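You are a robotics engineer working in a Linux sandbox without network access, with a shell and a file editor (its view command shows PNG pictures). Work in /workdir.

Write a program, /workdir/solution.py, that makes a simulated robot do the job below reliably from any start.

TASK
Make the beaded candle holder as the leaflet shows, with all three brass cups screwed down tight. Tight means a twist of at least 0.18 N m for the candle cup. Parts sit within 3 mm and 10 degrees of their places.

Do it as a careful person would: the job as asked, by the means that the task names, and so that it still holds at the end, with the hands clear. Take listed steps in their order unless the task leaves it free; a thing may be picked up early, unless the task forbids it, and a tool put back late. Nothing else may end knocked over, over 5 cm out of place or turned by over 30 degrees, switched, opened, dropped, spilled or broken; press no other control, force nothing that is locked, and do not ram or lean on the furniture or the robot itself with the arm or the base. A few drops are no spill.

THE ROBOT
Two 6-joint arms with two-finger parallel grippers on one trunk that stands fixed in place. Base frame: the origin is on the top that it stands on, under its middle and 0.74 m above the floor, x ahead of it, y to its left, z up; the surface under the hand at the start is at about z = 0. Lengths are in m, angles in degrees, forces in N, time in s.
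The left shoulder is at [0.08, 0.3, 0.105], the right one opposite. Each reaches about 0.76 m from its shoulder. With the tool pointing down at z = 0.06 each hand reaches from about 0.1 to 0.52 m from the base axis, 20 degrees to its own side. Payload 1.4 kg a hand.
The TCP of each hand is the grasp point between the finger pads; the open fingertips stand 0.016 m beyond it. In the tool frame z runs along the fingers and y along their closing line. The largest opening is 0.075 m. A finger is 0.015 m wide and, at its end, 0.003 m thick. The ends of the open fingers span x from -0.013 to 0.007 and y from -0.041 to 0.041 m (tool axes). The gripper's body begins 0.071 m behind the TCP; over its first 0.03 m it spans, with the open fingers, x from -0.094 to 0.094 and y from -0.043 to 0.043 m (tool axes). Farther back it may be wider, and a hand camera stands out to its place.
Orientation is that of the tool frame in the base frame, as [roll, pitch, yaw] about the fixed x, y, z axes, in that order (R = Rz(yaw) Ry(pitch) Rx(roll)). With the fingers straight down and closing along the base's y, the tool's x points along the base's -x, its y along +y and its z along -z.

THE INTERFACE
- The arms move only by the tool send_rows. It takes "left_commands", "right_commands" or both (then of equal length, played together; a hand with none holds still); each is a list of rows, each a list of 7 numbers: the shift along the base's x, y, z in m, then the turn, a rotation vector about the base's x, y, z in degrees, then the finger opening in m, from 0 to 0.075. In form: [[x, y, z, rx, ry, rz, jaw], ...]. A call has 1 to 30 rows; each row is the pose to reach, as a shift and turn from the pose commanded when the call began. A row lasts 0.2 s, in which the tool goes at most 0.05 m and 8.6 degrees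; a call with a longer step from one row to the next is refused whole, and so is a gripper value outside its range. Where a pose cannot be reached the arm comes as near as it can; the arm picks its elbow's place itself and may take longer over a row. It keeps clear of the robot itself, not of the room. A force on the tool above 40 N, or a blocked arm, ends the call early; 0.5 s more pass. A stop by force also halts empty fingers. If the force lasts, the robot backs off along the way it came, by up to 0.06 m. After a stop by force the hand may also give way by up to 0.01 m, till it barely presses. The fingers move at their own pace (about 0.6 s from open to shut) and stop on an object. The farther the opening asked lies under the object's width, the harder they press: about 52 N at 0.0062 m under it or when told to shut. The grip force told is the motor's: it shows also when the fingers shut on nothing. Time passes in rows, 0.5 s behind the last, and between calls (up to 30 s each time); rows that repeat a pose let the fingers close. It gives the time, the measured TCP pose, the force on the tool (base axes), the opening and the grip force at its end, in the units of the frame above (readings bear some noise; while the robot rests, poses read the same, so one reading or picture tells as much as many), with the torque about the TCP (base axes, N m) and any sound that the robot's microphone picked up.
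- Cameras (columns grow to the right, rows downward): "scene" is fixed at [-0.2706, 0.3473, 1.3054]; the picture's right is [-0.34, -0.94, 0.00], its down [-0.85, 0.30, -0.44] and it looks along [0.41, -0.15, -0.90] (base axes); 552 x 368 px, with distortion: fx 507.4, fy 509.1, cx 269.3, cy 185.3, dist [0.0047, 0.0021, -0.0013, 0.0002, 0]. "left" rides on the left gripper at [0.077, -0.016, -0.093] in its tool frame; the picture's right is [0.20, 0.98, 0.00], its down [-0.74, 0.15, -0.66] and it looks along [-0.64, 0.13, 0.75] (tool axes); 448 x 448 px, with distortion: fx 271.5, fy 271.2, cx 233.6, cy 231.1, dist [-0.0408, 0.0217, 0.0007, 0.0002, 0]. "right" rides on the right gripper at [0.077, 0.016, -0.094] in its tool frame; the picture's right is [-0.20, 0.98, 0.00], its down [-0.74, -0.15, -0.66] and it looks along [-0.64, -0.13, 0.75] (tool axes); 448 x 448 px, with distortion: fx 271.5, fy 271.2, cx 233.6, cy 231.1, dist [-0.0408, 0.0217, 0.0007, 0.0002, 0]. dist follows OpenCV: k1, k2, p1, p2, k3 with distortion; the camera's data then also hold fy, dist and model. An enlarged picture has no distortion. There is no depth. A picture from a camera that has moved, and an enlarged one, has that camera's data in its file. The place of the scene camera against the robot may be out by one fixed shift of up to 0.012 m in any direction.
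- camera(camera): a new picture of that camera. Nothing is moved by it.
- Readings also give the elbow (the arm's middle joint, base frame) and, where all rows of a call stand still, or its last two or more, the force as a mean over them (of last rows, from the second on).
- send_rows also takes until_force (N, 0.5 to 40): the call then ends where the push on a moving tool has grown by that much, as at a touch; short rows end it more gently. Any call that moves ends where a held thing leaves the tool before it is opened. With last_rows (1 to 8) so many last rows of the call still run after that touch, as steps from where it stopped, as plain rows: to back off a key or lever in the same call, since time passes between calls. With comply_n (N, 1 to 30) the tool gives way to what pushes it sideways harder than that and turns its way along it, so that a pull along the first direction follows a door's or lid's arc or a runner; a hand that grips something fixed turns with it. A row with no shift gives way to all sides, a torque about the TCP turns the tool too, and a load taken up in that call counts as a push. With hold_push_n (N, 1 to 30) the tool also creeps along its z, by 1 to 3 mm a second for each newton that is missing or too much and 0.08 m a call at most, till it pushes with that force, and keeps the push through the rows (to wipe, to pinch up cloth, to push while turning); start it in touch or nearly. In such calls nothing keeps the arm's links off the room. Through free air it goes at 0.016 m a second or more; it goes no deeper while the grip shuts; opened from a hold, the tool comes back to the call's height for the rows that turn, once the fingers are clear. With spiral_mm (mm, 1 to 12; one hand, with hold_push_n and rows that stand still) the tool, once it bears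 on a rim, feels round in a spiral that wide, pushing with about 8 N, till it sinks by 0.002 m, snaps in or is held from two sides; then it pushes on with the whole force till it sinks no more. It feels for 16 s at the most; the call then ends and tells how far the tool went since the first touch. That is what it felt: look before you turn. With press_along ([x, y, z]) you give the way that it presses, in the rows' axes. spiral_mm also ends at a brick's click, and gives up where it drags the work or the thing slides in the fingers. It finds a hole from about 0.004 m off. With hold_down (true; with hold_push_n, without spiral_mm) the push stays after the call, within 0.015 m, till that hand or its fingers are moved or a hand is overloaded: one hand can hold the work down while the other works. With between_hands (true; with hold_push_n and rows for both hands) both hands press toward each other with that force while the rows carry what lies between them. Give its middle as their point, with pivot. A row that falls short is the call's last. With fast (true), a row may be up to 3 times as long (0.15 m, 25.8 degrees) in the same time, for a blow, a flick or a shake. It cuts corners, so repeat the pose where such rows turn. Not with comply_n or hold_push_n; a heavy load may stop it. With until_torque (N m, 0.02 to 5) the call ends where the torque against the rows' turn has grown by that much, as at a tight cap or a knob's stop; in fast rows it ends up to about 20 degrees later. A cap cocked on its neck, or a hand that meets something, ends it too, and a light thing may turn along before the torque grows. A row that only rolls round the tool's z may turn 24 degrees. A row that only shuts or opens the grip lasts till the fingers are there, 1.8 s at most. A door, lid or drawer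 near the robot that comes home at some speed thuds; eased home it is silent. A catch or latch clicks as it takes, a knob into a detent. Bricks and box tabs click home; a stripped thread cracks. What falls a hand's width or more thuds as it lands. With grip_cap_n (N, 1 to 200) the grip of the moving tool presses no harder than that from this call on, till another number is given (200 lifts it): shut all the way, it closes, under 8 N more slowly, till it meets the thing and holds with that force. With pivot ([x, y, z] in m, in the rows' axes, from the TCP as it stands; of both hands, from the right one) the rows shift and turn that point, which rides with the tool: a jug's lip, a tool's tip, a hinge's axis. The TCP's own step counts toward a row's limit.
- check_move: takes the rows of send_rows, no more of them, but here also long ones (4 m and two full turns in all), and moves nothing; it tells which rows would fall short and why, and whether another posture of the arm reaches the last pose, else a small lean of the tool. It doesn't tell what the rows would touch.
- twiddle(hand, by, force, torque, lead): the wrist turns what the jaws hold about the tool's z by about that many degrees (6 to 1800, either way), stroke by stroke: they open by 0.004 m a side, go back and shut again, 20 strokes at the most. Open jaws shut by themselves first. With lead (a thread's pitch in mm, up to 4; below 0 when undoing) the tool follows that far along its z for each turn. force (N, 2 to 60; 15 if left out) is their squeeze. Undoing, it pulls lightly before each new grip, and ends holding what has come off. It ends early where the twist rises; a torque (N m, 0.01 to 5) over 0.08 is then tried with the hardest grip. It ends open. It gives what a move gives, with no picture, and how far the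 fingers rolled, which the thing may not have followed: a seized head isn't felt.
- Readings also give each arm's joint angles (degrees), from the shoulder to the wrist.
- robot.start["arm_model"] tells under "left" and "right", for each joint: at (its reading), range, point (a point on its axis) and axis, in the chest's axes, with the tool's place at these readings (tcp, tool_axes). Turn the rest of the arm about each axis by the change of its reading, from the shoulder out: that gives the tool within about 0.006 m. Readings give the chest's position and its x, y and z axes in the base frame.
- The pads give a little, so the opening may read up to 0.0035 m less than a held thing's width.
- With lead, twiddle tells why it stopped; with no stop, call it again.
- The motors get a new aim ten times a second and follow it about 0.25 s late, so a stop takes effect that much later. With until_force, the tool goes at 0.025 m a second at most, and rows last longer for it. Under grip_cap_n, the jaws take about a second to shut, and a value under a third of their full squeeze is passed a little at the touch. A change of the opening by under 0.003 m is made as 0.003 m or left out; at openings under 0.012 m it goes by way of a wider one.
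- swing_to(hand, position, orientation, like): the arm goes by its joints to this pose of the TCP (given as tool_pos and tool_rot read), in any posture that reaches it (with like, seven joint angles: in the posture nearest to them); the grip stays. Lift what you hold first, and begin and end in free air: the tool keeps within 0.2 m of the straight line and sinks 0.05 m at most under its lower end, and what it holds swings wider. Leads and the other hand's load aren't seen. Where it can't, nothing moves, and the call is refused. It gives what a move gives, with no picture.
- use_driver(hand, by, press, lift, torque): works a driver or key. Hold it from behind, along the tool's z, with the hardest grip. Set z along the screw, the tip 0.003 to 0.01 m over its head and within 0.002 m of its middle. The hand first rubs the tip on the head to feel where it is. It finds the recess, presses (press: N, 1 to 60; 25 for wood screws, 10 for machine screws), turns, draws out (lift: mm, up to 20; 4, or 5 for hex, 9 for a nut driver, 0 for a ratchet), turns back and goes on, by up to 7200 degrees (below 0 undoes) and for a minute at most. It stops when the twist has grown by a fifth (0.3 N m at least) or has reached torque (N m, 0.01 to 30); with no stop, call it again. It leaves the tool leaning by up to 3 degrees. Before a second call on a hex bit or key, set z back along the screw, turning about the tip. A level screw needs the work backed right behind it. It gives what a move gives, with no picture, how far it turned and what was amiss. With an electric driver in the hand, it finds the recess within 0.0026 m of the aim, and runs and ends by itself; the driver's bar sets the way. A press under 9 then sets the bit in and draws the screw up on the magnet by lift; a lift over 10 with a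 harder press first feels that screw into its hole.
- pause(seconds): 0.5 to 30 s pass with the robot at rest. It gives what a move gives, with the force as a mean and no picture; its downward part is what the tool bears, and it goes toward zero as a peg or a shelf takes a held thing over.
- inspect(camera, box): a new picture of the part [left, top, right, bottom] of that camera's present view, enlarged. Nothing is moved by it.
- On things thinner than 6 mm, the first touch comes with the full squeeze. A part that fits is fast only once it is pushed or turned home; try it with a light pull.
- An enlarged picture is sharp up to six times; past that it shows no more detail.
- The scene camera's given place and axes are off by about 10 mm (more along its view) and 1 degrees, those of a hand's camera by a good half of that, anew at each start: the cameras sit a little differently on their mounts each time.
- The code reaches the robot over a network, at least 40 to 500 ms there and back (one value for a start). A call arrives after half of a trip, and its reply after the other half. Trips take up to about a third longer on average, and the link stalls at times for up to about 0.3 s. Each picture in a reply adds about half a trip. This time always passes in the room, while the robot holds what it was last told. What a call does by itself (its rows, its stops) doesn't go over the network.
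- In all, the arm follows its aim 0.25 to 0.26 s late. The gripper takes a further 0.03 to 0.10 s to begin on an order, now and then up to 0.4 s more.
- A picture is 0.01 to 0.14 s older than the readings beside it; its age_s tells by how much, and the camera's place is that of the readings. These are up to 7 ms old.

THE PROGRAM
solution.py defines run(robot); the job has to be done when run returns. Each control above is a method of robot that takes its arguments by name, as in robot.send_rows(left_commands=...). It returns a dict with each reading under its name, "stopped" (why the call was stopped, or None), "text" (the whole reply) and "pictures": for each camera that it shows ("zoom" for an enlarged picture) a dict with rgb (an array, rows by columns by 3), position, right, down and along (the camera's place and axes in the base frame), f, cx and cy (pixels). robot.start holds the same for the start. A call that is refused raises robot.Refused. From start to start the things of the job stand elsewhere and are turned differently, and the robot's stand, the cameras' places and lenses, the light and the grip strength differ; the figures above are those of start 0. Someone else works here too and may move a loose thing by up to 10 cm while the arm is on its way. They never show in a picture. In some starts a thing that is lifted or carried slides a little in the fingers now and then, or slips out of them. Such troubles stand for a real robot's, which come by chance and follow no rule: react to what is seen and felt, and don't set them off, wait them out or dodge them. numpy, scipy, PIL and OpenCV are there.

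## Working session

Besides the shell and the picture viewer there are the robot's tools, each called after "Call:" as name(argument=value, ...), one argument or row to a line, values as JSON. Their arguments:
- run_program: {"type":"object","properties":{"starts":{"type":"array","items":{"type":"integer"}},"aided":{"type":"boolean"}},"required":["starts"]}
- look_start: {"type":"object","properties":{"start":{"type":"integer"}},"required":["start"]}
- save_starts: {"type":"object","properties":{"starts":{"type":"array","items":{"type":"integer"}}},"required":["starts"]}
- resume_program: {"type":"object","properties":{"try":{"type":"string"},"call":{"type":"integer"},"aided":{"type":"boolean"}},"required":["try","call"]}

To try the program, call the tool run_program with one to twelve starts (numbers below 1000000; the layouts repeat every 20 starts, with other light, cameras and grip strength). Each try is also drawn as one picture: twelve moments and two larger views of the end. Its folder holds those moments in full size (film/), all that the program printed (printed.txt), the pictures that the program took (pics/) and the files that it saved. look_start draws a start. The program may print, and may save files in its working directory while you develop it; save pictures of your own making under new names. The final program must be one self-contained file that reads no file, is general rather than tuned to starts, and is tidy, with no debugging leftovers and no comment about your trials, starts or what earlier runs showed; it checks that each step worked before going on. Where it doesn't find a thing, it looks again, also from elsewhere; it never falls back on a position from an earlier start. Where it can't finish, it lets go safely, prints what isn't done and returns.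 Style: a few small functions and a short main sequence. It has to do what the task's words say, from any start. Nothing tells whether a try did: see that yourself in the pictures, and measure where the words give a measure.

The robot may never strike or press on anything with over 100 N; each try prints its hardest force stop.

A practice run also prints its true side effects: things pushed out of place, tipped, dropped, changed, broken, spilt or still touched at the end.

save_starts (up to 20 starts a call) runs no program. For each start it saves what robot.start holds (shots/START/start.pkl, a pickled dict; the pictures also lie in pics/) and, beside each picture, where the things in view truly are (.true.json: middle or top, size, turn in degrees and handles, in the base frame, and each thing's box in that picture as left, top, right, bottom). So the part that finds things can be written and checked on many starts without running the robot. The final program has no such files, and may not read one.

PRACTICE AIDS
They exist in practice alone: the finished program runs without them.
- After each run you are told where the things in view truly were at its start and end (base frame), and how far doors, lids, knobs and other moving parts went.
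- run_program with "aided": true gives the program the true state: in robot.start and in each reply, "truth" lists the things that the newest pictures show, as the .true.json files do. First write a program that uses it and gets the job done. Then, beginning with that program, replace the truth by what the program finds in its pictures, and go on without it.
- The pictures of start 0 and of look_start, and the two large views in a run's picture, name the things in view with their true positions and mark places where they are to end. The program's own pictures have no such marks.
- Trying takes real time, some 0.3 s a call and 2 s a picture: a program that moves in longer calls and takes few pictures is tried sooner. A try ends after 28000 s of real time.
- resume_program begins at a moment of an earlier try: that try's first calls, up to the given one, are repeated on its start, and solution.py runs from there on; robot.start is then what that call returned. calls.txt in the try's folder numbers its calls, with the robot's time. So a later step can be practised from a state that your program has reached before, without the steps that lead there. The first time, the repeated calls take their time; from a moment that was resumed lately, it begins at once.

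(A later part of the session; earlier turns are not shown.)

View /workdir/runs/030_start11/film.png

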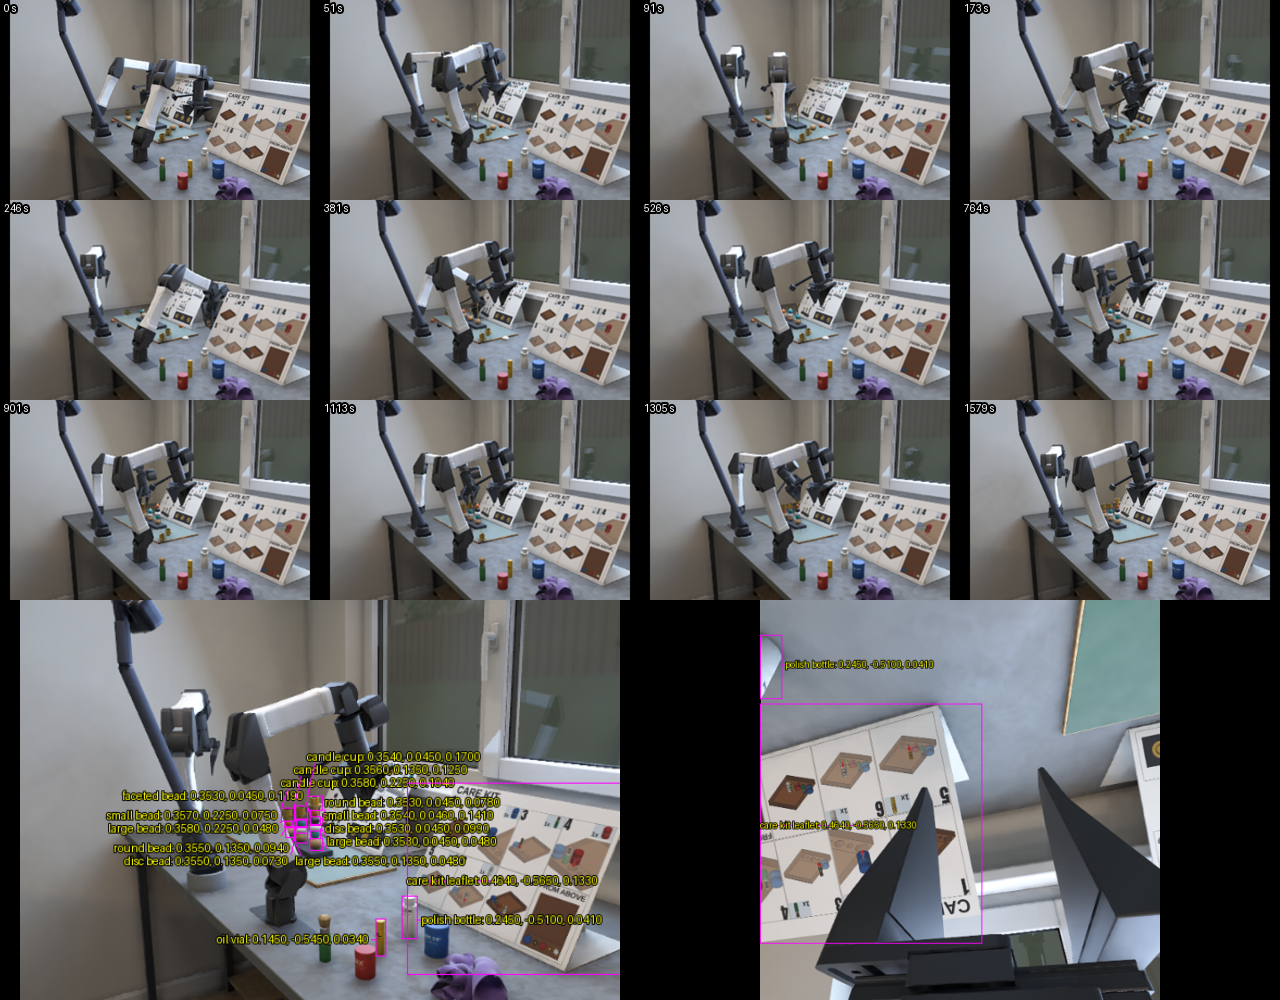

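```bash
cd /workdir; ls; wc -l src/*; cat dev/build.sh; cat src/10_base* src/20_calib* src/25_parts*
```

```text
__pycache__
dev
pics
runs
shots
solution.py
src
start0
  346 src/10_base.py
  227 src/20_calib.py
  204 src/25_parts.py
  142 src/30_bench.py
   65 src/35_find.py
  133 src/40_survey.py
  169 src/50_plan.py
  150 src/60_handle.py
  201 src/70_assemble.py
   80 src/80_main.py
 1717 total
#!/bin/bash
# build.sh [extra files]: src/*.py + extras -> solution.py
cd /workdir; cat src/*.py "$@" > solution.py; python -m pyflakes solution.py 2>/dev/null | head; python -m py_compile solution.py
"""Makes the beaded candle holder: threads ten beads onto three rods and screws on three cups.

Lengths are in m, angles in degrees. A pose is a 4 x 4 matrix.
"""
import itertools

import cv2
import numpy as np
from scipy.optimize import least_squares

X, Y, Z = np.eye(3)


class Trouble(Exception):
    """A step did not work."""


# ---------------------------------------------------------------- geometry

def unit(v):
    return v / (np.linalg.norm(v, axis=-1, keepdims=True) + 1e-12)


def turn(degrees):
    """Pose that turns by a rotation vector."""
    pose = np.eye(4)
    pose[:3, :3] = cv2.Rodrigues(np.radians(np.asarray(degrees, float)))[0]
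    return pose


def shift(by):
    pose = np.eye(4)
    pose[:3, 3] = by
    return pose


def rotation_vector(pose):
    return np.degrees(cv2.Rodrigues(np.ascontiguousarray(pose[:3, :3]))[0].ravel())


def apply(pose, points):
    return np.asarray(points) @ pose[:3, :3].T + pose[:3, 3]


def inverse(pose):
    return np.linalg.inv(pose)


def bearing(v):
    return np.degrees(np.arctan2(v[1], v[0]))


def angle_between(a, b):
    return np.degrees(np.arccos(np.clip(unit(a) @ unit(b), -1, 1)))


def gap(a, b):
    """Distance between the origins of two poses."""
    return np.linalg.norm(a[:3, 3] - b[:3, 3])


def beyond(points, half):
    """How far points lie outside a box about the origin."""
    return (abs(points) - half).max(-1)


def between(a, b, share):
    """Pose part of the way from a to b."""
    pose = turn(rotation_vector(b @ inverse(a)) * share) @ a
    pose[:3, 3] = a[:3, 3] + (b[:3, 3] - a[:3, 3]) * share
    return pose


def attitude(heading, lean):
    """Fingers down, then leaning ahead by lean, the camera behind them."""
    return turn(Z * heading) @ turn(Y * (180 - lean))


# ---------------------------------------------------------------- kinematics

SHOULDER = {"left": np.array([0.06, 0.3, 0.0]), "right": np.array([0.06, -0.3, 0.0])}
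LINKS = [((0.02, 0, 0.105), Y, 0), ((0, 0, 0.264), Y, -90), ((0.245, 0, 0.06), Y, -90), ((0, 0, -0.074), X, 0)]
WRIST_TO_TCP = np.array([0.044, 0, 0.1662])
JOINT_RANGE = np.array([[-140, 140], [-88, 118], [29, 175], [-88, 87], [-88, 88], [-118, 118]])


def forward(q):
    """Tool pose, from the arm's own base, for six joint angles."""
    pose = turn(Z * q[0])
    for angle, (link, axis, zero) in zip(q[1:], LINKS):
        pose = pose @ shift(link) @ turn(axis * (angle + zero))
    return pose @ turn(Y * 180) @ turn(Z * q[5]) @ shift(WRIST_TO_TCP)


def backward(pose):
    """Joint angles for a tool pose given from the arm's own base; NaN beyond its reach."""
    wrist = apply(pose, -WRIST_TO_TCP)
    swing = bearing(wrist)
    local = turn(Z * -swing) @ pose
    side = np.degrees(np.arcsin(np.clip(local[1, 2], -1, 1)))
    lean = np.arctan2(local[0, 2], -local[2, 2])
    rest = inverse(turn(Y * -np.degrees(lean)) @ turn(X * side) @ turn(Y * 180)) @ local
    out = np.hypot(*wrist[:2]) - 0.02 - 0.074 * np.sin(lean)
    up = wrist[2] - 0.105 + 0.074 * np.cos(lean)
    a, b, c = 0.264, np.hypot(0.245, 0.06), np.hypot(out, up)
    if not 0.05 < c < a + b - 0.002:
        return np.full(6, np.nan)
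    shoulder = np.degrees(np.arctan2(out, up) - np.arccos((a * a + c * c - b * b) / (2 * a * c)))
    elbow = 180 - np.degrees(np.arccos((a * a + b * b - c * c) / (2 * a * b)) - np.arctan2(0.06, 0.245))
    return np.array([swing, shoulder, elbow, 180 - shoulder - elbow - np.degrees(lean), side, bearing(rest[:2, 0])])


def polar(swing, reach, height, lean):
    """Posture by the hand's direction and distance from the arm's base."""
    return backward(turn(Z * swing) @ shift([reach, 0, height]) @ attitude(0, lean))


def joint_room(q):
    """Degrees left to the nearest joint limit."""
    room = np.minimum(q - JOINT_RANGE[:, 0], JOINT_RANGE[:, 1] - q).min()
    return -90.0 if np.isnan(room) else room


# ---------------------------------------------------------------- pictures

class View:
    """A picture from a hand camera, with the arm's posture at that moment."""

    def __init__(self, arm, picture):
        self.arm, self.q, self.opening, self.load = arm, arm.joints(), arm.opening(), arm.load
        self.rgb = picture["rgb"].astype(np.float32)
        self.focal = np.array([picture["f"], picture.get("fy", picture["f"])])
        self.middle = np.array([picture["cx"], picture["cy"]]) - 0.5  # counted from the first pixel's middle
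        self.dist = np.array(picture.get("dist", np.zeros(5)), float)
        given = shift(picture["position"])
        given[:3, :3] = np.column_stack([picture["right"], picture["down"], picture["along"]])
        self.given_mount = inverse(arm.read_pose()) @ given

    def mount(self):
        """The camera's pose on the tool."""
        return shift(self.arm.error[11:14]) @ self.given_mount @ turn(self.arm.error[14:17])

    def tool(self):
        return self.arm.pose_at(self.q)

    def camera(self):
        return self.tool() @ self.mount()

    def project(self, points, camera=None):
        """Pixels of points; those outside the lens's field land far off the picture."""
        local = apply(inverse(self.camera() if camera is None else camera), points)
        xy = np.clip(local[..., :2] / np.maximum(local[..., 2:], 1e-4), -3, 3)
        k1, k2, p1, p2, _ = self.dist
        r2 = (xy ** 2).sum(-1, keepdims=True)
        xy = xy * (1 + k1 * r2 + k2 * r2 ** 2 + 2 * (xy @ [p2, p1])[..., None]) + r2 * [p2, p1]
        return xy * self.focal + self.middle

    def ray(self, pixel):
        lens = np.array([[self.focal[0], 0, self.middle[0]], [0, self.focal[1], self.middle[1]], [0, 0, 1]])
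        xy = cv2.undistortPoints(np.array([[pixel]], float), lens, self.dist).ravel()
        return self.camera()[:3, :3] @ unit(np.append(xy, 1))

    def on_level(self, pixel, height):
        """Where the ray through a pixel meets a level plane."""
        eye, ray = self.camera()[:3, 3], self.ray(pixel)
        return eye + ray * (height - eye[2]) / min(ray[2], -1e-3)

    def open_sight(self, margin=0.002):
        """Mask of the pixels that neither the hand nor what it holds hides."""
        mask = np.ones(self.rgb.shape[:2], np.uint8)
        for piece in hand_outline(self.opening, margin) + ([self.load.points()] if self.load else []):
            cv2.fillConvexPoly(mask, cv2.convexHull(self.project(piece, self.mount()).astype(np.int32)), 0)
        return cv2.erode(mask, np.ones((7, 7)), borderValue=0).astype(np.float32)


def sample(image, pixels):
    """Values of an image at an array of pixel positions; 0 outside."""
    shape = pixels.shape[:-1] + image.shape[2:]
    if not pixels.size:
        return np.zeros(shape)
    grid = np.float32(pixels).reshape(len(pixels), -1, 2)
    return cv2.remap(image, grid[..., 0], grid[..., 1], cv2.INTER_LINEAR).reshape(shape)


def blur(image, sigma):
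    return cv2.GaussianBlur(image, (0, 0), sigma)


def tint(view, weights):
    """A colour difference relative to the brightness."""
    rgb = blur(view.rgb, 0.8)
    return (rgb @ np.float32(weights)) / (rgb.mean(2) + 10)


GREEN, YELLOW = (-0.5, 1, -0.5), (0.7, 0.3, -1)

# Cross sections of a finger: z, least x, thickness.
FINGER = [(0.016, -0.005, 0.003), (-0.005, -0.025, 0.008), (-0.03, -0.046, 0.019), (-0.048, -0.094, 0.04),
          (-0.062, -0.098, 0.04)]
FINGER_EDGE = 0.007


def hand_outline(opening, margin):
    """Corner points of convex pieces that make up the fingers and the palm, in the tool frame."""
    pieces = [np.array(list(itertools.product((-0.098, 0.01), (-0.07, 0.07), (-0.058, -0.09))))]
    for side, pair in itertools.product((-1, 1), zip(FINGER, FINGER[1:])):
        pieces.append(np.array([(x, side * (opening / 2 + y), z + margin) for z, least, thick in pair
                                for x in (least - margin, FINGER_EDGE + margin) for y in (-margin, thick + margin)]))
    return pieces


# ---------------------------------------------------------------- an arm

WIDE = 0.075
REST = {"left": polar(60, 0.2, 0.24, 22), "right": polar(0, 0.2, 0.24, 22)}  # of an idle hand
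SWING_PLAY = 0.11  # the first joint trails its motor by this much


class Arm:
    """One arm, driven in true poses. Its error holds the joint offsets (6), the shift (3) and tilt (2)
    of its base, and the shift (3) and turn (3) of the camera on its mount."""

    def __init__(self, robot, hand):
        self.robot, self.hand, self.reply = robot, hand, robot.start
        self.error, self.swing = np.zeros(17), 0.0
        self.jaw = min(self.opening(), WIDE)
        self.load = None  # the part in the fingers, with its pose in the tool's frame
        self.wide_view = View(self, robot.start["pictures"][hand])

    def opening(self):
        return self.reply[self.hand + "_opening"]

    def force(self):
        return np.array(self.reply[self.hand + "_wrist_force"])

    def read_pose(self):
        roll, pitch, yaw = self.reply[self.hand + "_tool_rot"]
        return shift(self.reply[self.hand + "_tool_pos"]) @ turn(Z * yaw) @ turn(Y * pitch) @ turn(X * roll)

    def joints(self):
        q = backward(shift(-SHOULDER[self.hand]) @ self.read_pose())
        q[0] = self.swing = np.clip(self.swing, q[0] - SWING_PLAY, q[0] + SWING_PLAY)
        return q

    def base(self):
        return shift(SHOULDER[self.hand] + self.error[6:9]) @ turn([*self.error[9:11], 0])

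    def pose_at(self, q):
        return self.base() @ forward(q + self.error[:6])

    def joints_for(self, pose):
        return backward(inverse(self.base()) @ pose) - self.error[:6]

    def pose(self):
        return self.pose_at(self.joints())

    def look(self):
        return View(self, self.robot.camera(camera=self.hand)["pictures"][self.hand])

    def close_up(self, point, width):
        """An enlarged picture of a given width round a point in the tool's frame."""
        wide, mount = self.wide_view, self.wide_view.mount()
        size = np.clip(width * wide.focal[0] / np.linalg.norm(point - mount[:3, 3]), 75, 300)
        corner = np.clip(wide.project(point, mount) - size / 2, 0, len(wide.rgb) - size)
        box = [int(edge) for edge in (*corner, *(corner.astype(int) + int(size)))]
        return View(self, self.robot.inspect(camera=self.hand, box=box)["pictures"]["zoom"])

    def send(self, rows, **options):
        try:
            self.reply = self.robot.send_rows(**{self.hand + "_commands": np.asarray(rows).tolist()}, **options)
        except self.robot.Refused as refusal:
            raise Trouble(f"a move was refused: {refusal}")
        return self.reply["stopped"]

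    def play(self, postures, **options):
        """Goes through postures, one a row. Tells why it was stopped, if it was."""
        if min(map(joint_room, postures)) < -2:
            raise Trouble("a pose is out of reach")
        postures = [q for a, b in zip([self.joints(), *postures], postures) for q in self.arc(a, b, 0.04, 7.5)]
        origin = shift(SHOULDER[self.hand]) @ forward(self.joints())
        for first in range(0, len(postures), 22):
            poses = [shift(SHOULDER[self.hand]) @ forward(q) for q in postures[first:first + 22]]
            rows = [[*(pose - origin)[:3, 3], *rotation_vector(pose @ inverse(origin)), self.jaw] for pose in poses]
            stopped, origin = self.send(rows, **options), poses[-1]
            log(short=self.reply["text"])
            if stopped:
                return stopped
            if gap(self.read_pose(), origin) > 0.025:
                raise Trouble("the arm fell short")

    def go(self, postures):
        """Goes through postures in free air."""
        if self.play(postures + postures[-1:] * 2):
            raise Trouble("the arm was stopped on its way: " + self.reply["stopped"])

    def steps(self, start, goal, stride, swing=6):
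        a, b = self.pose_at(start), self.pose_at(goal)
        count = max(gap(a, b) / stride, np.linalg.norm(rotation_vector(b @ inverse(a))) / swing,
                    abs(goal - start).max() / swing, 1)
        return np.linspace(0, 1, int(np.ceil(count)) + 1)[1:]

    def line(self, start, pose, stride=0.015):
        """Postures along a straight line from the posture start."""
        goal = self.joints_for(pose)
        if joint_room(goal) < -5:
            return [goal]
        return [self.joints_for(between(self.pose_at(start), pose, s)) for s in self.steps(start, goal, stride)]

    def arc(self, start, goal, stride=0.025, swing=6):
        """Postures that turn all joints evenly."""
        if joint_room(goal) < -5:
            return [goal]
        return [start + (goal - start) * s for s in self.steps(start, goal, stride, swing)]

    def glide(self, pose, stride=0.015, **options):
        postures = self.line(self.joints(), pose, stride)
        return self.play(postures + postures[-1:], **options)

    def settle(self, pose, within, tries=3):
        """Takes out what friction and sag leave between the hand and a pose. The height may be 2 mm off."""
        for _ in range(tries):
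            off = (self.pose() - pose)[:3, 3]
            level = abs(off[2]) < 0.002
            if level and np.hypot(*off[:2]) < within and abs(rotation_vector(pose @ inverse(self.pose()))).max() < 0.7:
                break
            self.glide(shift(Z * off[2] * (0.7 if level else 0.3)) @ pose)

    def lower(self, pose, stride=0.002):
        """Goes slowly down to a pose, and once more where it stays a little above it."""
        for _ in range(2):
            stopped = self.glide(pose, stride, until_force=25)
            log("  lower", (self.pose() - pose)[:3, 3] * 1e3, self.force(), (stopped or "")[:60])
            if stopped or not 0.0015 < (self.pose() - pose)[2, 3] < 0.004:
                break

    def lift(self, height):
        """Raises the hand; it leans ahead where the wrist cannot bend enough."""
        poses = [shift(Z * height) @ self.pose() @ turn(Y * -lean) for lean in range(0, 31, 2)]
        self.glide(max(poses, key=lambda pose: min(joint_room(self.joints_for(pose)), 0)), 0.01)

    def set_jaw(self, jaw, force=200):
        self.jaw = jaw
        self.send([[0, 0, 0, 0, 0, 0, jaw]] * 4, grip_cap_n=force)

    def rest(self):
        return self.pose_at(REST[self.hand])


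# ---------------------------------------------------------------- the foot, and calibrating on it

BOARD_TOP, FOOT_TOP = 0.012, 0.032
FOOT_HALF, FELT_HALF, BOARD_HALF = np.array([0.0375, 0.13]), np.array([0.127, 0.307]), np.array([0.13, 0.31])
RODS = np.array([[0, 0.09, 0.095], [0, 0, 0.116], [0, -0.09, 0.161]])  # tips: short, middle, long
< truncated lines 378-526 >
...(2), 0.8) for view in views]
    behind, found = np.max(greys, axis=0), []
    for view, grey in zip(views, greys):
        dark = cv2.morphologyEx(np.uint8(grey < 0.78 * behind), cv2.MORPH_OPEN, np.ones((3, 3)))
        points = (FINGERTIP + Y * view.opening / 2) * [[1, -1, 1], [1, 1, 1]]
        guess = view.project(points, view.mount())
        upward = unit(view.project(points.mean(0) + Z * 0.002, view.mount()) - guess.mean(0))
        count, labels, stats, _ = cv2.connectedComponentsWithStats(dark)
        tips = []
        for label in (n for n in range(1, count) if stats[n, cv2.CC_STAT_AREA] > 300):
            pixels = np.argwhere(labels == label)[:, ::-1]
            height = pixels @ upward
            tips.append(pixels[height > height.max() - 2.5].mean(0) + upward)
        pairs = [np.array(pair) for pair in itertools.permutations(tips, 2)
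                 if np.linalg.norm(pair[1] - pair[0] - guess[1] + guess[0]) < 0.15 * np.ptp(guess[:, 0]) + 3]
        if pairs:
            found.append((view, points, min(pairs, key=lambda pair: np.linalg.norm(pair - guess))))
    return found


def robust_fit(misfit, start, spread, tolerance, begin=None, steps=6):
    """Least squares that discounts stray marks and keeps each value near its start by its spread."""
    x, unit_step = (start if begin is None else begin) - start, np.eye(len(start)) * 1e-3
    x = x / spread
    for _ in range(steps):
        here = misfit(start + x * spread)
        slope = np.column_stack([(misfit(start + (x + d) * spread) - here) / 1e-3 for d in unit_step])
        weight = 1 / (tolerance ** 2 + here ** 2)
        change = np.linalg.solve(slope.T @ (slope * weight[:, None]) + np.eye(len(x)), -slope.T @ (weight * here) - x)
        x += change
        if abs(change).max() < 1e-3:
            break
    return start + x * spread


def calibrate(arms, views, tips, foot):
    """Fits the errors of the arms, and the places of the foot and the board, to all the pictures."""
    def unpack(values):
        for arm, error in zip(arms, values[6:].reshape(-1, 17)):
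            arm.error = error
        return level_pose(values[:3]), level_pose(values[:3] + values[3:6])

    def misfit(values, marks):
        poses = unpack(values)
        parts = [3 * (view.project(points, view.mount()) - pixels).ravel() for view, points, pixels in tips]
        for view, things in marks:
            camera = view.camera()
            parts += [found.misfit(poses[which], camera) for which, found in things]
        return np.concatenate(parts)

    start = np.concatenate([foot, np.zeros(3 + 17 * len(arms))])
    spread = np.concatenate([[0.1, 0.1, 10, 0.01, 0.01, 2], *[ERROR_SPREAD] * len(arms)])
    values = robust_fit(lambda v: misfit(v, []), start, spread, 5)
    marks = [(view, [(0, rough_foot_marks(view, foot))]) for view in views]
    for tolerance, reach in ((12, 12), (8, 7), (4, 4), (3, 2.5), (3, 0)):
        values = robust_fit(lambda v: misfit(v, marks), start, spread, tolerance, begin=values)
        foot_pose, board_pose = unpack(values)
        if reach:
            marks = [(view, [(0, foot_marks(view, foot_pose, reach)), (0, rod_marks(view, foot_pose, reach)),
                             (1, board_marks(view, board_pose, reach))]) for view in views]
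    left = misfit(values, marks)
    return foot_pose, board_pose, len(left), np.median(abs(left))


def rough_foot_marks(view, foot):
    """Marks on the foot's outline, wherever near the given place this one picture shows it."""
    place = spot_foot([view], near=foot, within=0.07)
    points, outward = rectangle(FOOT_HALF, FOOT_TOP, 0.02)
    pose = level_pose(foot if place is None else place)
    outward = outward @ pose[:3, :3].T
    pixels, normals = across(view, view.camera(), apply(pose, points), np.cross(Z, outward), outward)
    return Marks(view, points, pixels, normals, (sample(view.open_sight(), pixels) > 0.99) & (place is not None))


# ---------------------------------------------------------------- the parts, and fitting them to a picture

def rings(outline, count=40):
    """Points on circles about the z axis, given by their radii and heights."""
    angles = np.arange(count) * 2 * np.pi / count
    return np.array([(r * np.cos(a), r * np.sin(a), z) for r, z in outline for a in angles])


class Kind:
    """A sort of part: round about its z axis, with its origin half way up. It consists of convex pieces,
    the top one first, and shows rims (radius, height). Its colour is a mean and a spread of colour_code."""

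    def __init__(self, name, pieces, rims, colour, grip_width, grip_height, pad):
        self.name, self.pieces, self.rims, self.colour = name, [rings(p) for p in pieces], rims, np.array(colour)
        self.grip_width, self.grip_height, self.pad = grip_width, grip_height, np.array(pad)
        self.points = np.vstack(self.pieces)
        self.radius, self.height = self.points[:, 0].max(), np.ptp(self.points[:, 2])
        self.bulk = np.linalg.norm(self.points, axis=1).max()

    def grip(self, lean):
        """The tool's pose on the part."""
        return shift(Z * self.grip_height) @ attitude(0, lean) @ shift(-self.pad)


HOLE = [(0.0047, 0), (0.0037, 0.001)]  # radius and depth of the two ends of its chamfer


def bead(name, radius, face, height, colour, fullness=2, levels=np.sin(np.linspace(-np.pi / 2, np.pi / 2, 13))):
    outline = [(np.sqrt(radius ** 2 - (radius ** 2 - face ** 2) * abs(s) ** fullness), s * height / 2) for s in levels]
    return Kind(name, [outline], [(r, side * (height / 2 - depth)) for side in (-1, 1) for r, depth in HOLE], colour,
                2 * radius, 0, (0, 0, max(0.007, 0.019 - 0.4 * height)))


KINDS = LARGE, SMALL, DISC, ROUND, FACETED, CUP = (
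    bead("large bead", 0.0191, 0.0094, 0.033, [(0.17, 0.23, 0), (0.1, 0.12, 0.6)]),
    bead("small bead", 0.0129, 0.0076, 0.021, [(0.5, 0.45, -0.2), (0.16, 0.22, 0.7)]),
    bead("disc bead", 0.0181, 0.0136, 0.016, [(-0.02, -0.02, 0.55), (0.09, 0.09, 0.25)], 2.6),
    bead("round bead", 0.015, 0.0075, 0.026, [(-0.8, -0.08, -0.2), (0.28, 0.12, 0.7)]),
    bead("faceted bead", 0.0159, 0.0088, 0.024, [(-0.03, -0.12, -0.9), (0.09, 0.1, 0.45)], 2, (-1, -0.4, 0.4, 1)),
    Kind("candle cup", [[(0.0136, 0.018), (0.0135, -0.0042)], [(0.0214, -0.0029), (0.0214, -0.0054)],
                        [(0.0082, -0.0054), (0.0082, -0.018)]], [(0.0136, 0.018), (0.0115, 0.018)],
         [(0.22, 0.9, -0.5), (0.18, 0.42, 1)], 0.0276, 0.012, (-0.002, 0, 0.007)))

SHORT, MIDDLE, LONG = range(3)
ORDER = [(LARGE, SHORT), (LARGE, MIDDLE), (LARGE, LONG), (SMALL, SHORT), (DISC, MIDDLE), (ROUND, LONG),
         (ROUND, MIDDLE), (DISC, LONG), (FACETED, LONG), (SMALL, LONG), (CUP, SHORT), (CUP, MIDDLE), (CUP, LONG)]


class Part:
    def __init__(self, kind, pose):
        self.kind, self.pose = kind, pose

    def points(self):
        return apply(self.pose, self.kind.points)


def pointing(axis):
    """A turn that takes the z axis to the given one."""
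    return turn(Z * bearing(axis)) @ turn(Y * angle_between(Z, axis))


def tilt_of(pose):
    return angle_between(pose[:3, 2], Z)


def loop_marks(points, pixels, spacing):
    """Evenly spaced points along a closed convex line in a picture, with its outward normals."""
    closed = np.vstack([np.hstack([points, pixels])] * 2)[:len(points) + 1]
    way = np.append(0, np.cumsum(np.linalg.norm(np.diff(closed[:, 3:], axis=0), axis=1)))
    stops = np.arange(spacing / 2, way[-1], spacing)
    leg = np.searchsorted(way, stops) - 1
    step = closed[leg + 1] - closed[leg]
    marks = closed[leg] + step * ((stops - way[leg]) / (way[leg + 1] - way[leg]))[:, None]
    normals = unit(step[:, :2:-1] * [1, -1])
    return marks[:, :3], normals * np.sign(((marks[:, 3:] - pixels.mean(0)) * normals).sum(1))[:, None]


def crossing(tensors, normals):
    """By how much the picture changes more along each normal than across it."""
    xx, xy, yy = np.moveaxis(tensors, -1, 0)
    nx, ny = normals[:, :1], normals[:, 1:]
    along = np.maximum(xx * nx * nx + 2 * xy * nx * ny + yy * ny * ny, 0)
    return np.sqrt(along) - np.sqrt(np.maximum(xx + yy - along, 0))


REACHES = (0.004, 0.0025, 0.002, 0.0015, 0.001, 0.0006)  # within which edges are sought as a fit goes on


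class Sight:
    """A picture made ready for fitting parts to its edges. Poses are given in the tool's frame."""

    def __init__(self, view):
        self.view, self.mount = view, view.mount()
        rgb = blur(view.rgb, 0.9)
        gx, gy = (cv2.Sobel(rgb, cv2.CV_32F, *order) / 8 / (blur(rgb, 4) + 15) for order in ((1, 0), (0, 1)))
        self.tensor = np.dstack([(gx * gx).mean(2), (gx * gy).mean(2), (gy * gy).mean(2)])
        self.coarse = blur(self.tensor, view.focal[0] / 400)

    def pixels(self, pose, points):
        return self.view.project(apply(pose, points), self.mount)

    def scale(self, pose):
        """Pixels to a metre at the part."""
        return self.view.focal[0] / gap(pose, self.mount)

    def edges(self, kind, pose):
        """Points on the edges that a part shows, and the edges' normals in the picture."""
        eye, spacing = apply(inverse(pose), self.mount[:3, 3]), 0.002 * self.scale(pose)
        found, nearer = [], []
        for piece in kind.pieces[::1 if eye[2] > 0 else -1]:
            pixels = self.pixels(pose, piece)
            hull = cv2.convexHull(np.float32(pixels), returnPoints=False).ravel()
            points, normals = loop_marks(piece[hull], pixels[hull], spacing)
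            pixels, free = self.pixels(pose, points), np.ones(len(points), bool)
            for their_pixels, their_normals in nearer:
                free &= ((pixels[:, None] - their_pixels) * their_normals).sum(2).max(1, initial=0) > spacing / 4
            nearer.append((pixels, normals))
            found.append((points[free], normals[free]))
        for radius, z in kind.rims:
            if (eye[2] - z) * np.sign(z) > 0.1 * np.linalg.norm(eye):
                points = rings([(radius, z)], 24)
                points, normals = loop_marks(points, self.pixels(pose, points), spacing * (0.4 + 40 * radius))
                sunk = kind.height / 2 - abs(z) > 1e-4
                shown = (points[:, :2] @ eye[:2] < radius * abs(eye[2] - z)) | (not sunk)
                found.append((points[shown], normals[shown]))
        points, normals = map(np.vstack, zip(*found))
        shown = ~self.behind_finger(apply(pose, points))
        return points[shown], normals[shown]

    def behind_finger(self, points):
        eye, hidden = self.mount[:3, 3], False
        for x in (FINGER_EDGE, 0, -0.01, -0.02):
            share = np.minimum((x - eye[0]) / (points[:, :1] - eye[0]), 1)
            x, y, z = (eye + (points - eye) * share).T
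            beyond_face = abs(y) - self.view.opening / 2
            hidden |= (x < FINGER_EDGE + 1e-4) & (z < 0.017 + np.minimum(0, x + 0.005)) & (beyond_face > 0)\
                & (beyond_face < 0.004 + 0.35 * (0.016 - z))
        return hidden

    def strength(self, pixels, normals, offsets):
        """How clearly an edge runs across each normal at the offsets along it."""
        return crossing(profile(self.tensor, pixels, normals, offsets), normals)

    def marks(self, kind, pose, reach):
        """The clearest edge within reach of each of the part's edge points."""
        points, normals = self.edges(kind, pose)
        pixels, reach = self.pixels(pose, points), max(reach * self.scale(pose), 1.5)
        offsets = np.linspace(-reach, reach, 2 * int(reach * 1.5) + 3)
        strength = self.strength(pixels, normals, offsets)
        best = (np.sqrt(np.maximum(strength, 0)) * (1 - 0.5 * (offsets / reach) ** 2))[:, 1:-1].argmax(1) + 1
        before, peak, after = (strength[np.arange(len(best)), best + n] for n in (-1, 0, 1))
        finer = np.clip((after - before) / (2 * np.maximum(2 * peak - before - after, 1e-6)), -1, 1)
        pixels = pixels + normals * (offsets[best] + finer * (offsets[1] - offsets[0]))[:, None]
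        return Marks(self.view, points, pixels, normals, peak > 0.006)

    def fit(self, kind, start, spread, reaches):
        """Moves a pose, by about its spread in x, y, z and about x and y, till the edges agree."""
        def moved(values):
            return start @ shift(values[:3]) @ turn([*values[3:], 0])

        values = np.zeros(5)
        for reach in reaches:
            marks, scale = self.marks(kind, moved(values), reach), self.scale(start)
            if len(marks.points) > 8:
                values = robust_fit(lambda v: marks.misfit(moved(v), self.mount) / scale, np.zeros(5), spread,
                                    max(reach / 3, 0.4 / scale), begin=values, steps=2)
        return moved(values)

    def slide(self, kind, pose, span):
        """Slides a pose across the line of sight to where its edges agree best. Gives that agreement too."""
        points, normals = self.edges(kind, pose)
        step = np.linspace(-span, span, 2 * int(span / 0.001) + 1)
        shifts = np.stack(np.meshgrid(step, step), -1).reshape(-1, 2)
        pixels = self.pixels(pose, points)[:, None] + shifts * self.scale(pose)
        agreement = (np.minimum(crossing(sample(self.coarse, pixels), normals) / 0.02, 1) - 0.3).sum(0)
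        best = agreement.argmax()
        return agreement[best], shift(self.mount[:3, :2] @ shifts[best]) @ pose

    def evidence(self, kind, pose):
        """How clearly each of the part's edge points lies on an edge, from 0 to 1."""
        points, normals = self.edges(kind, pose)
        slack = max(0.5, 0.0002 * self.scale(pose))
        strength = self.strength(self.pixels(pose, points), normals, [-slack, 0, slack]).max(1)
        return np.maximum(strength, 0) / (np.maximum(strength, 0) + 0.012)

    def search(self, kind, guesses, span, spread):
        """The pose that fits best, starting from several guesses, and the share of its edges that are seen."""
        poses = []
        for span in (span, 0.004):
            rough = sorted((self.slide(kind, guess, span) for guess in guesses), key=lambda entry: -entry[0])
            poses += [self.fit(kind, pose, spread, REACHES[n % 2:]) for n, (_, pose) in enumerate(rough[:30])]
            best = max(poses, key=lambda pose: (self.evidence(kind, pose) - 0.35).sum())
            guesses = [best @ turn([x, y, 0]) for x in (0, -14, 14) for y in (0, -14, 14)]
        best = self.fit(kind, best, spread, (0.0006, 0.0005))
        return best, self.evidence(kind, best).sum() / max(len(self.edges(kind, best)[0]), 30)


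def all_turns(kind, count=140):
    """Turns that point a part's axis every way, upright first. A bead's two ends are alike."""
    z, angle = np.linspace(1, -1, count), np.arange(count) * np.pi * (3 - 5 ** 0.5)
    axes = np.column_stack([np.sqrt(1 - z * z) * np.cos(angle), np.sqrt(1 - z * z) * np.sin(angle), z])
    return [pointing(axis) for axis in axes if kind is CUP or axis[2] > -0.02]
```

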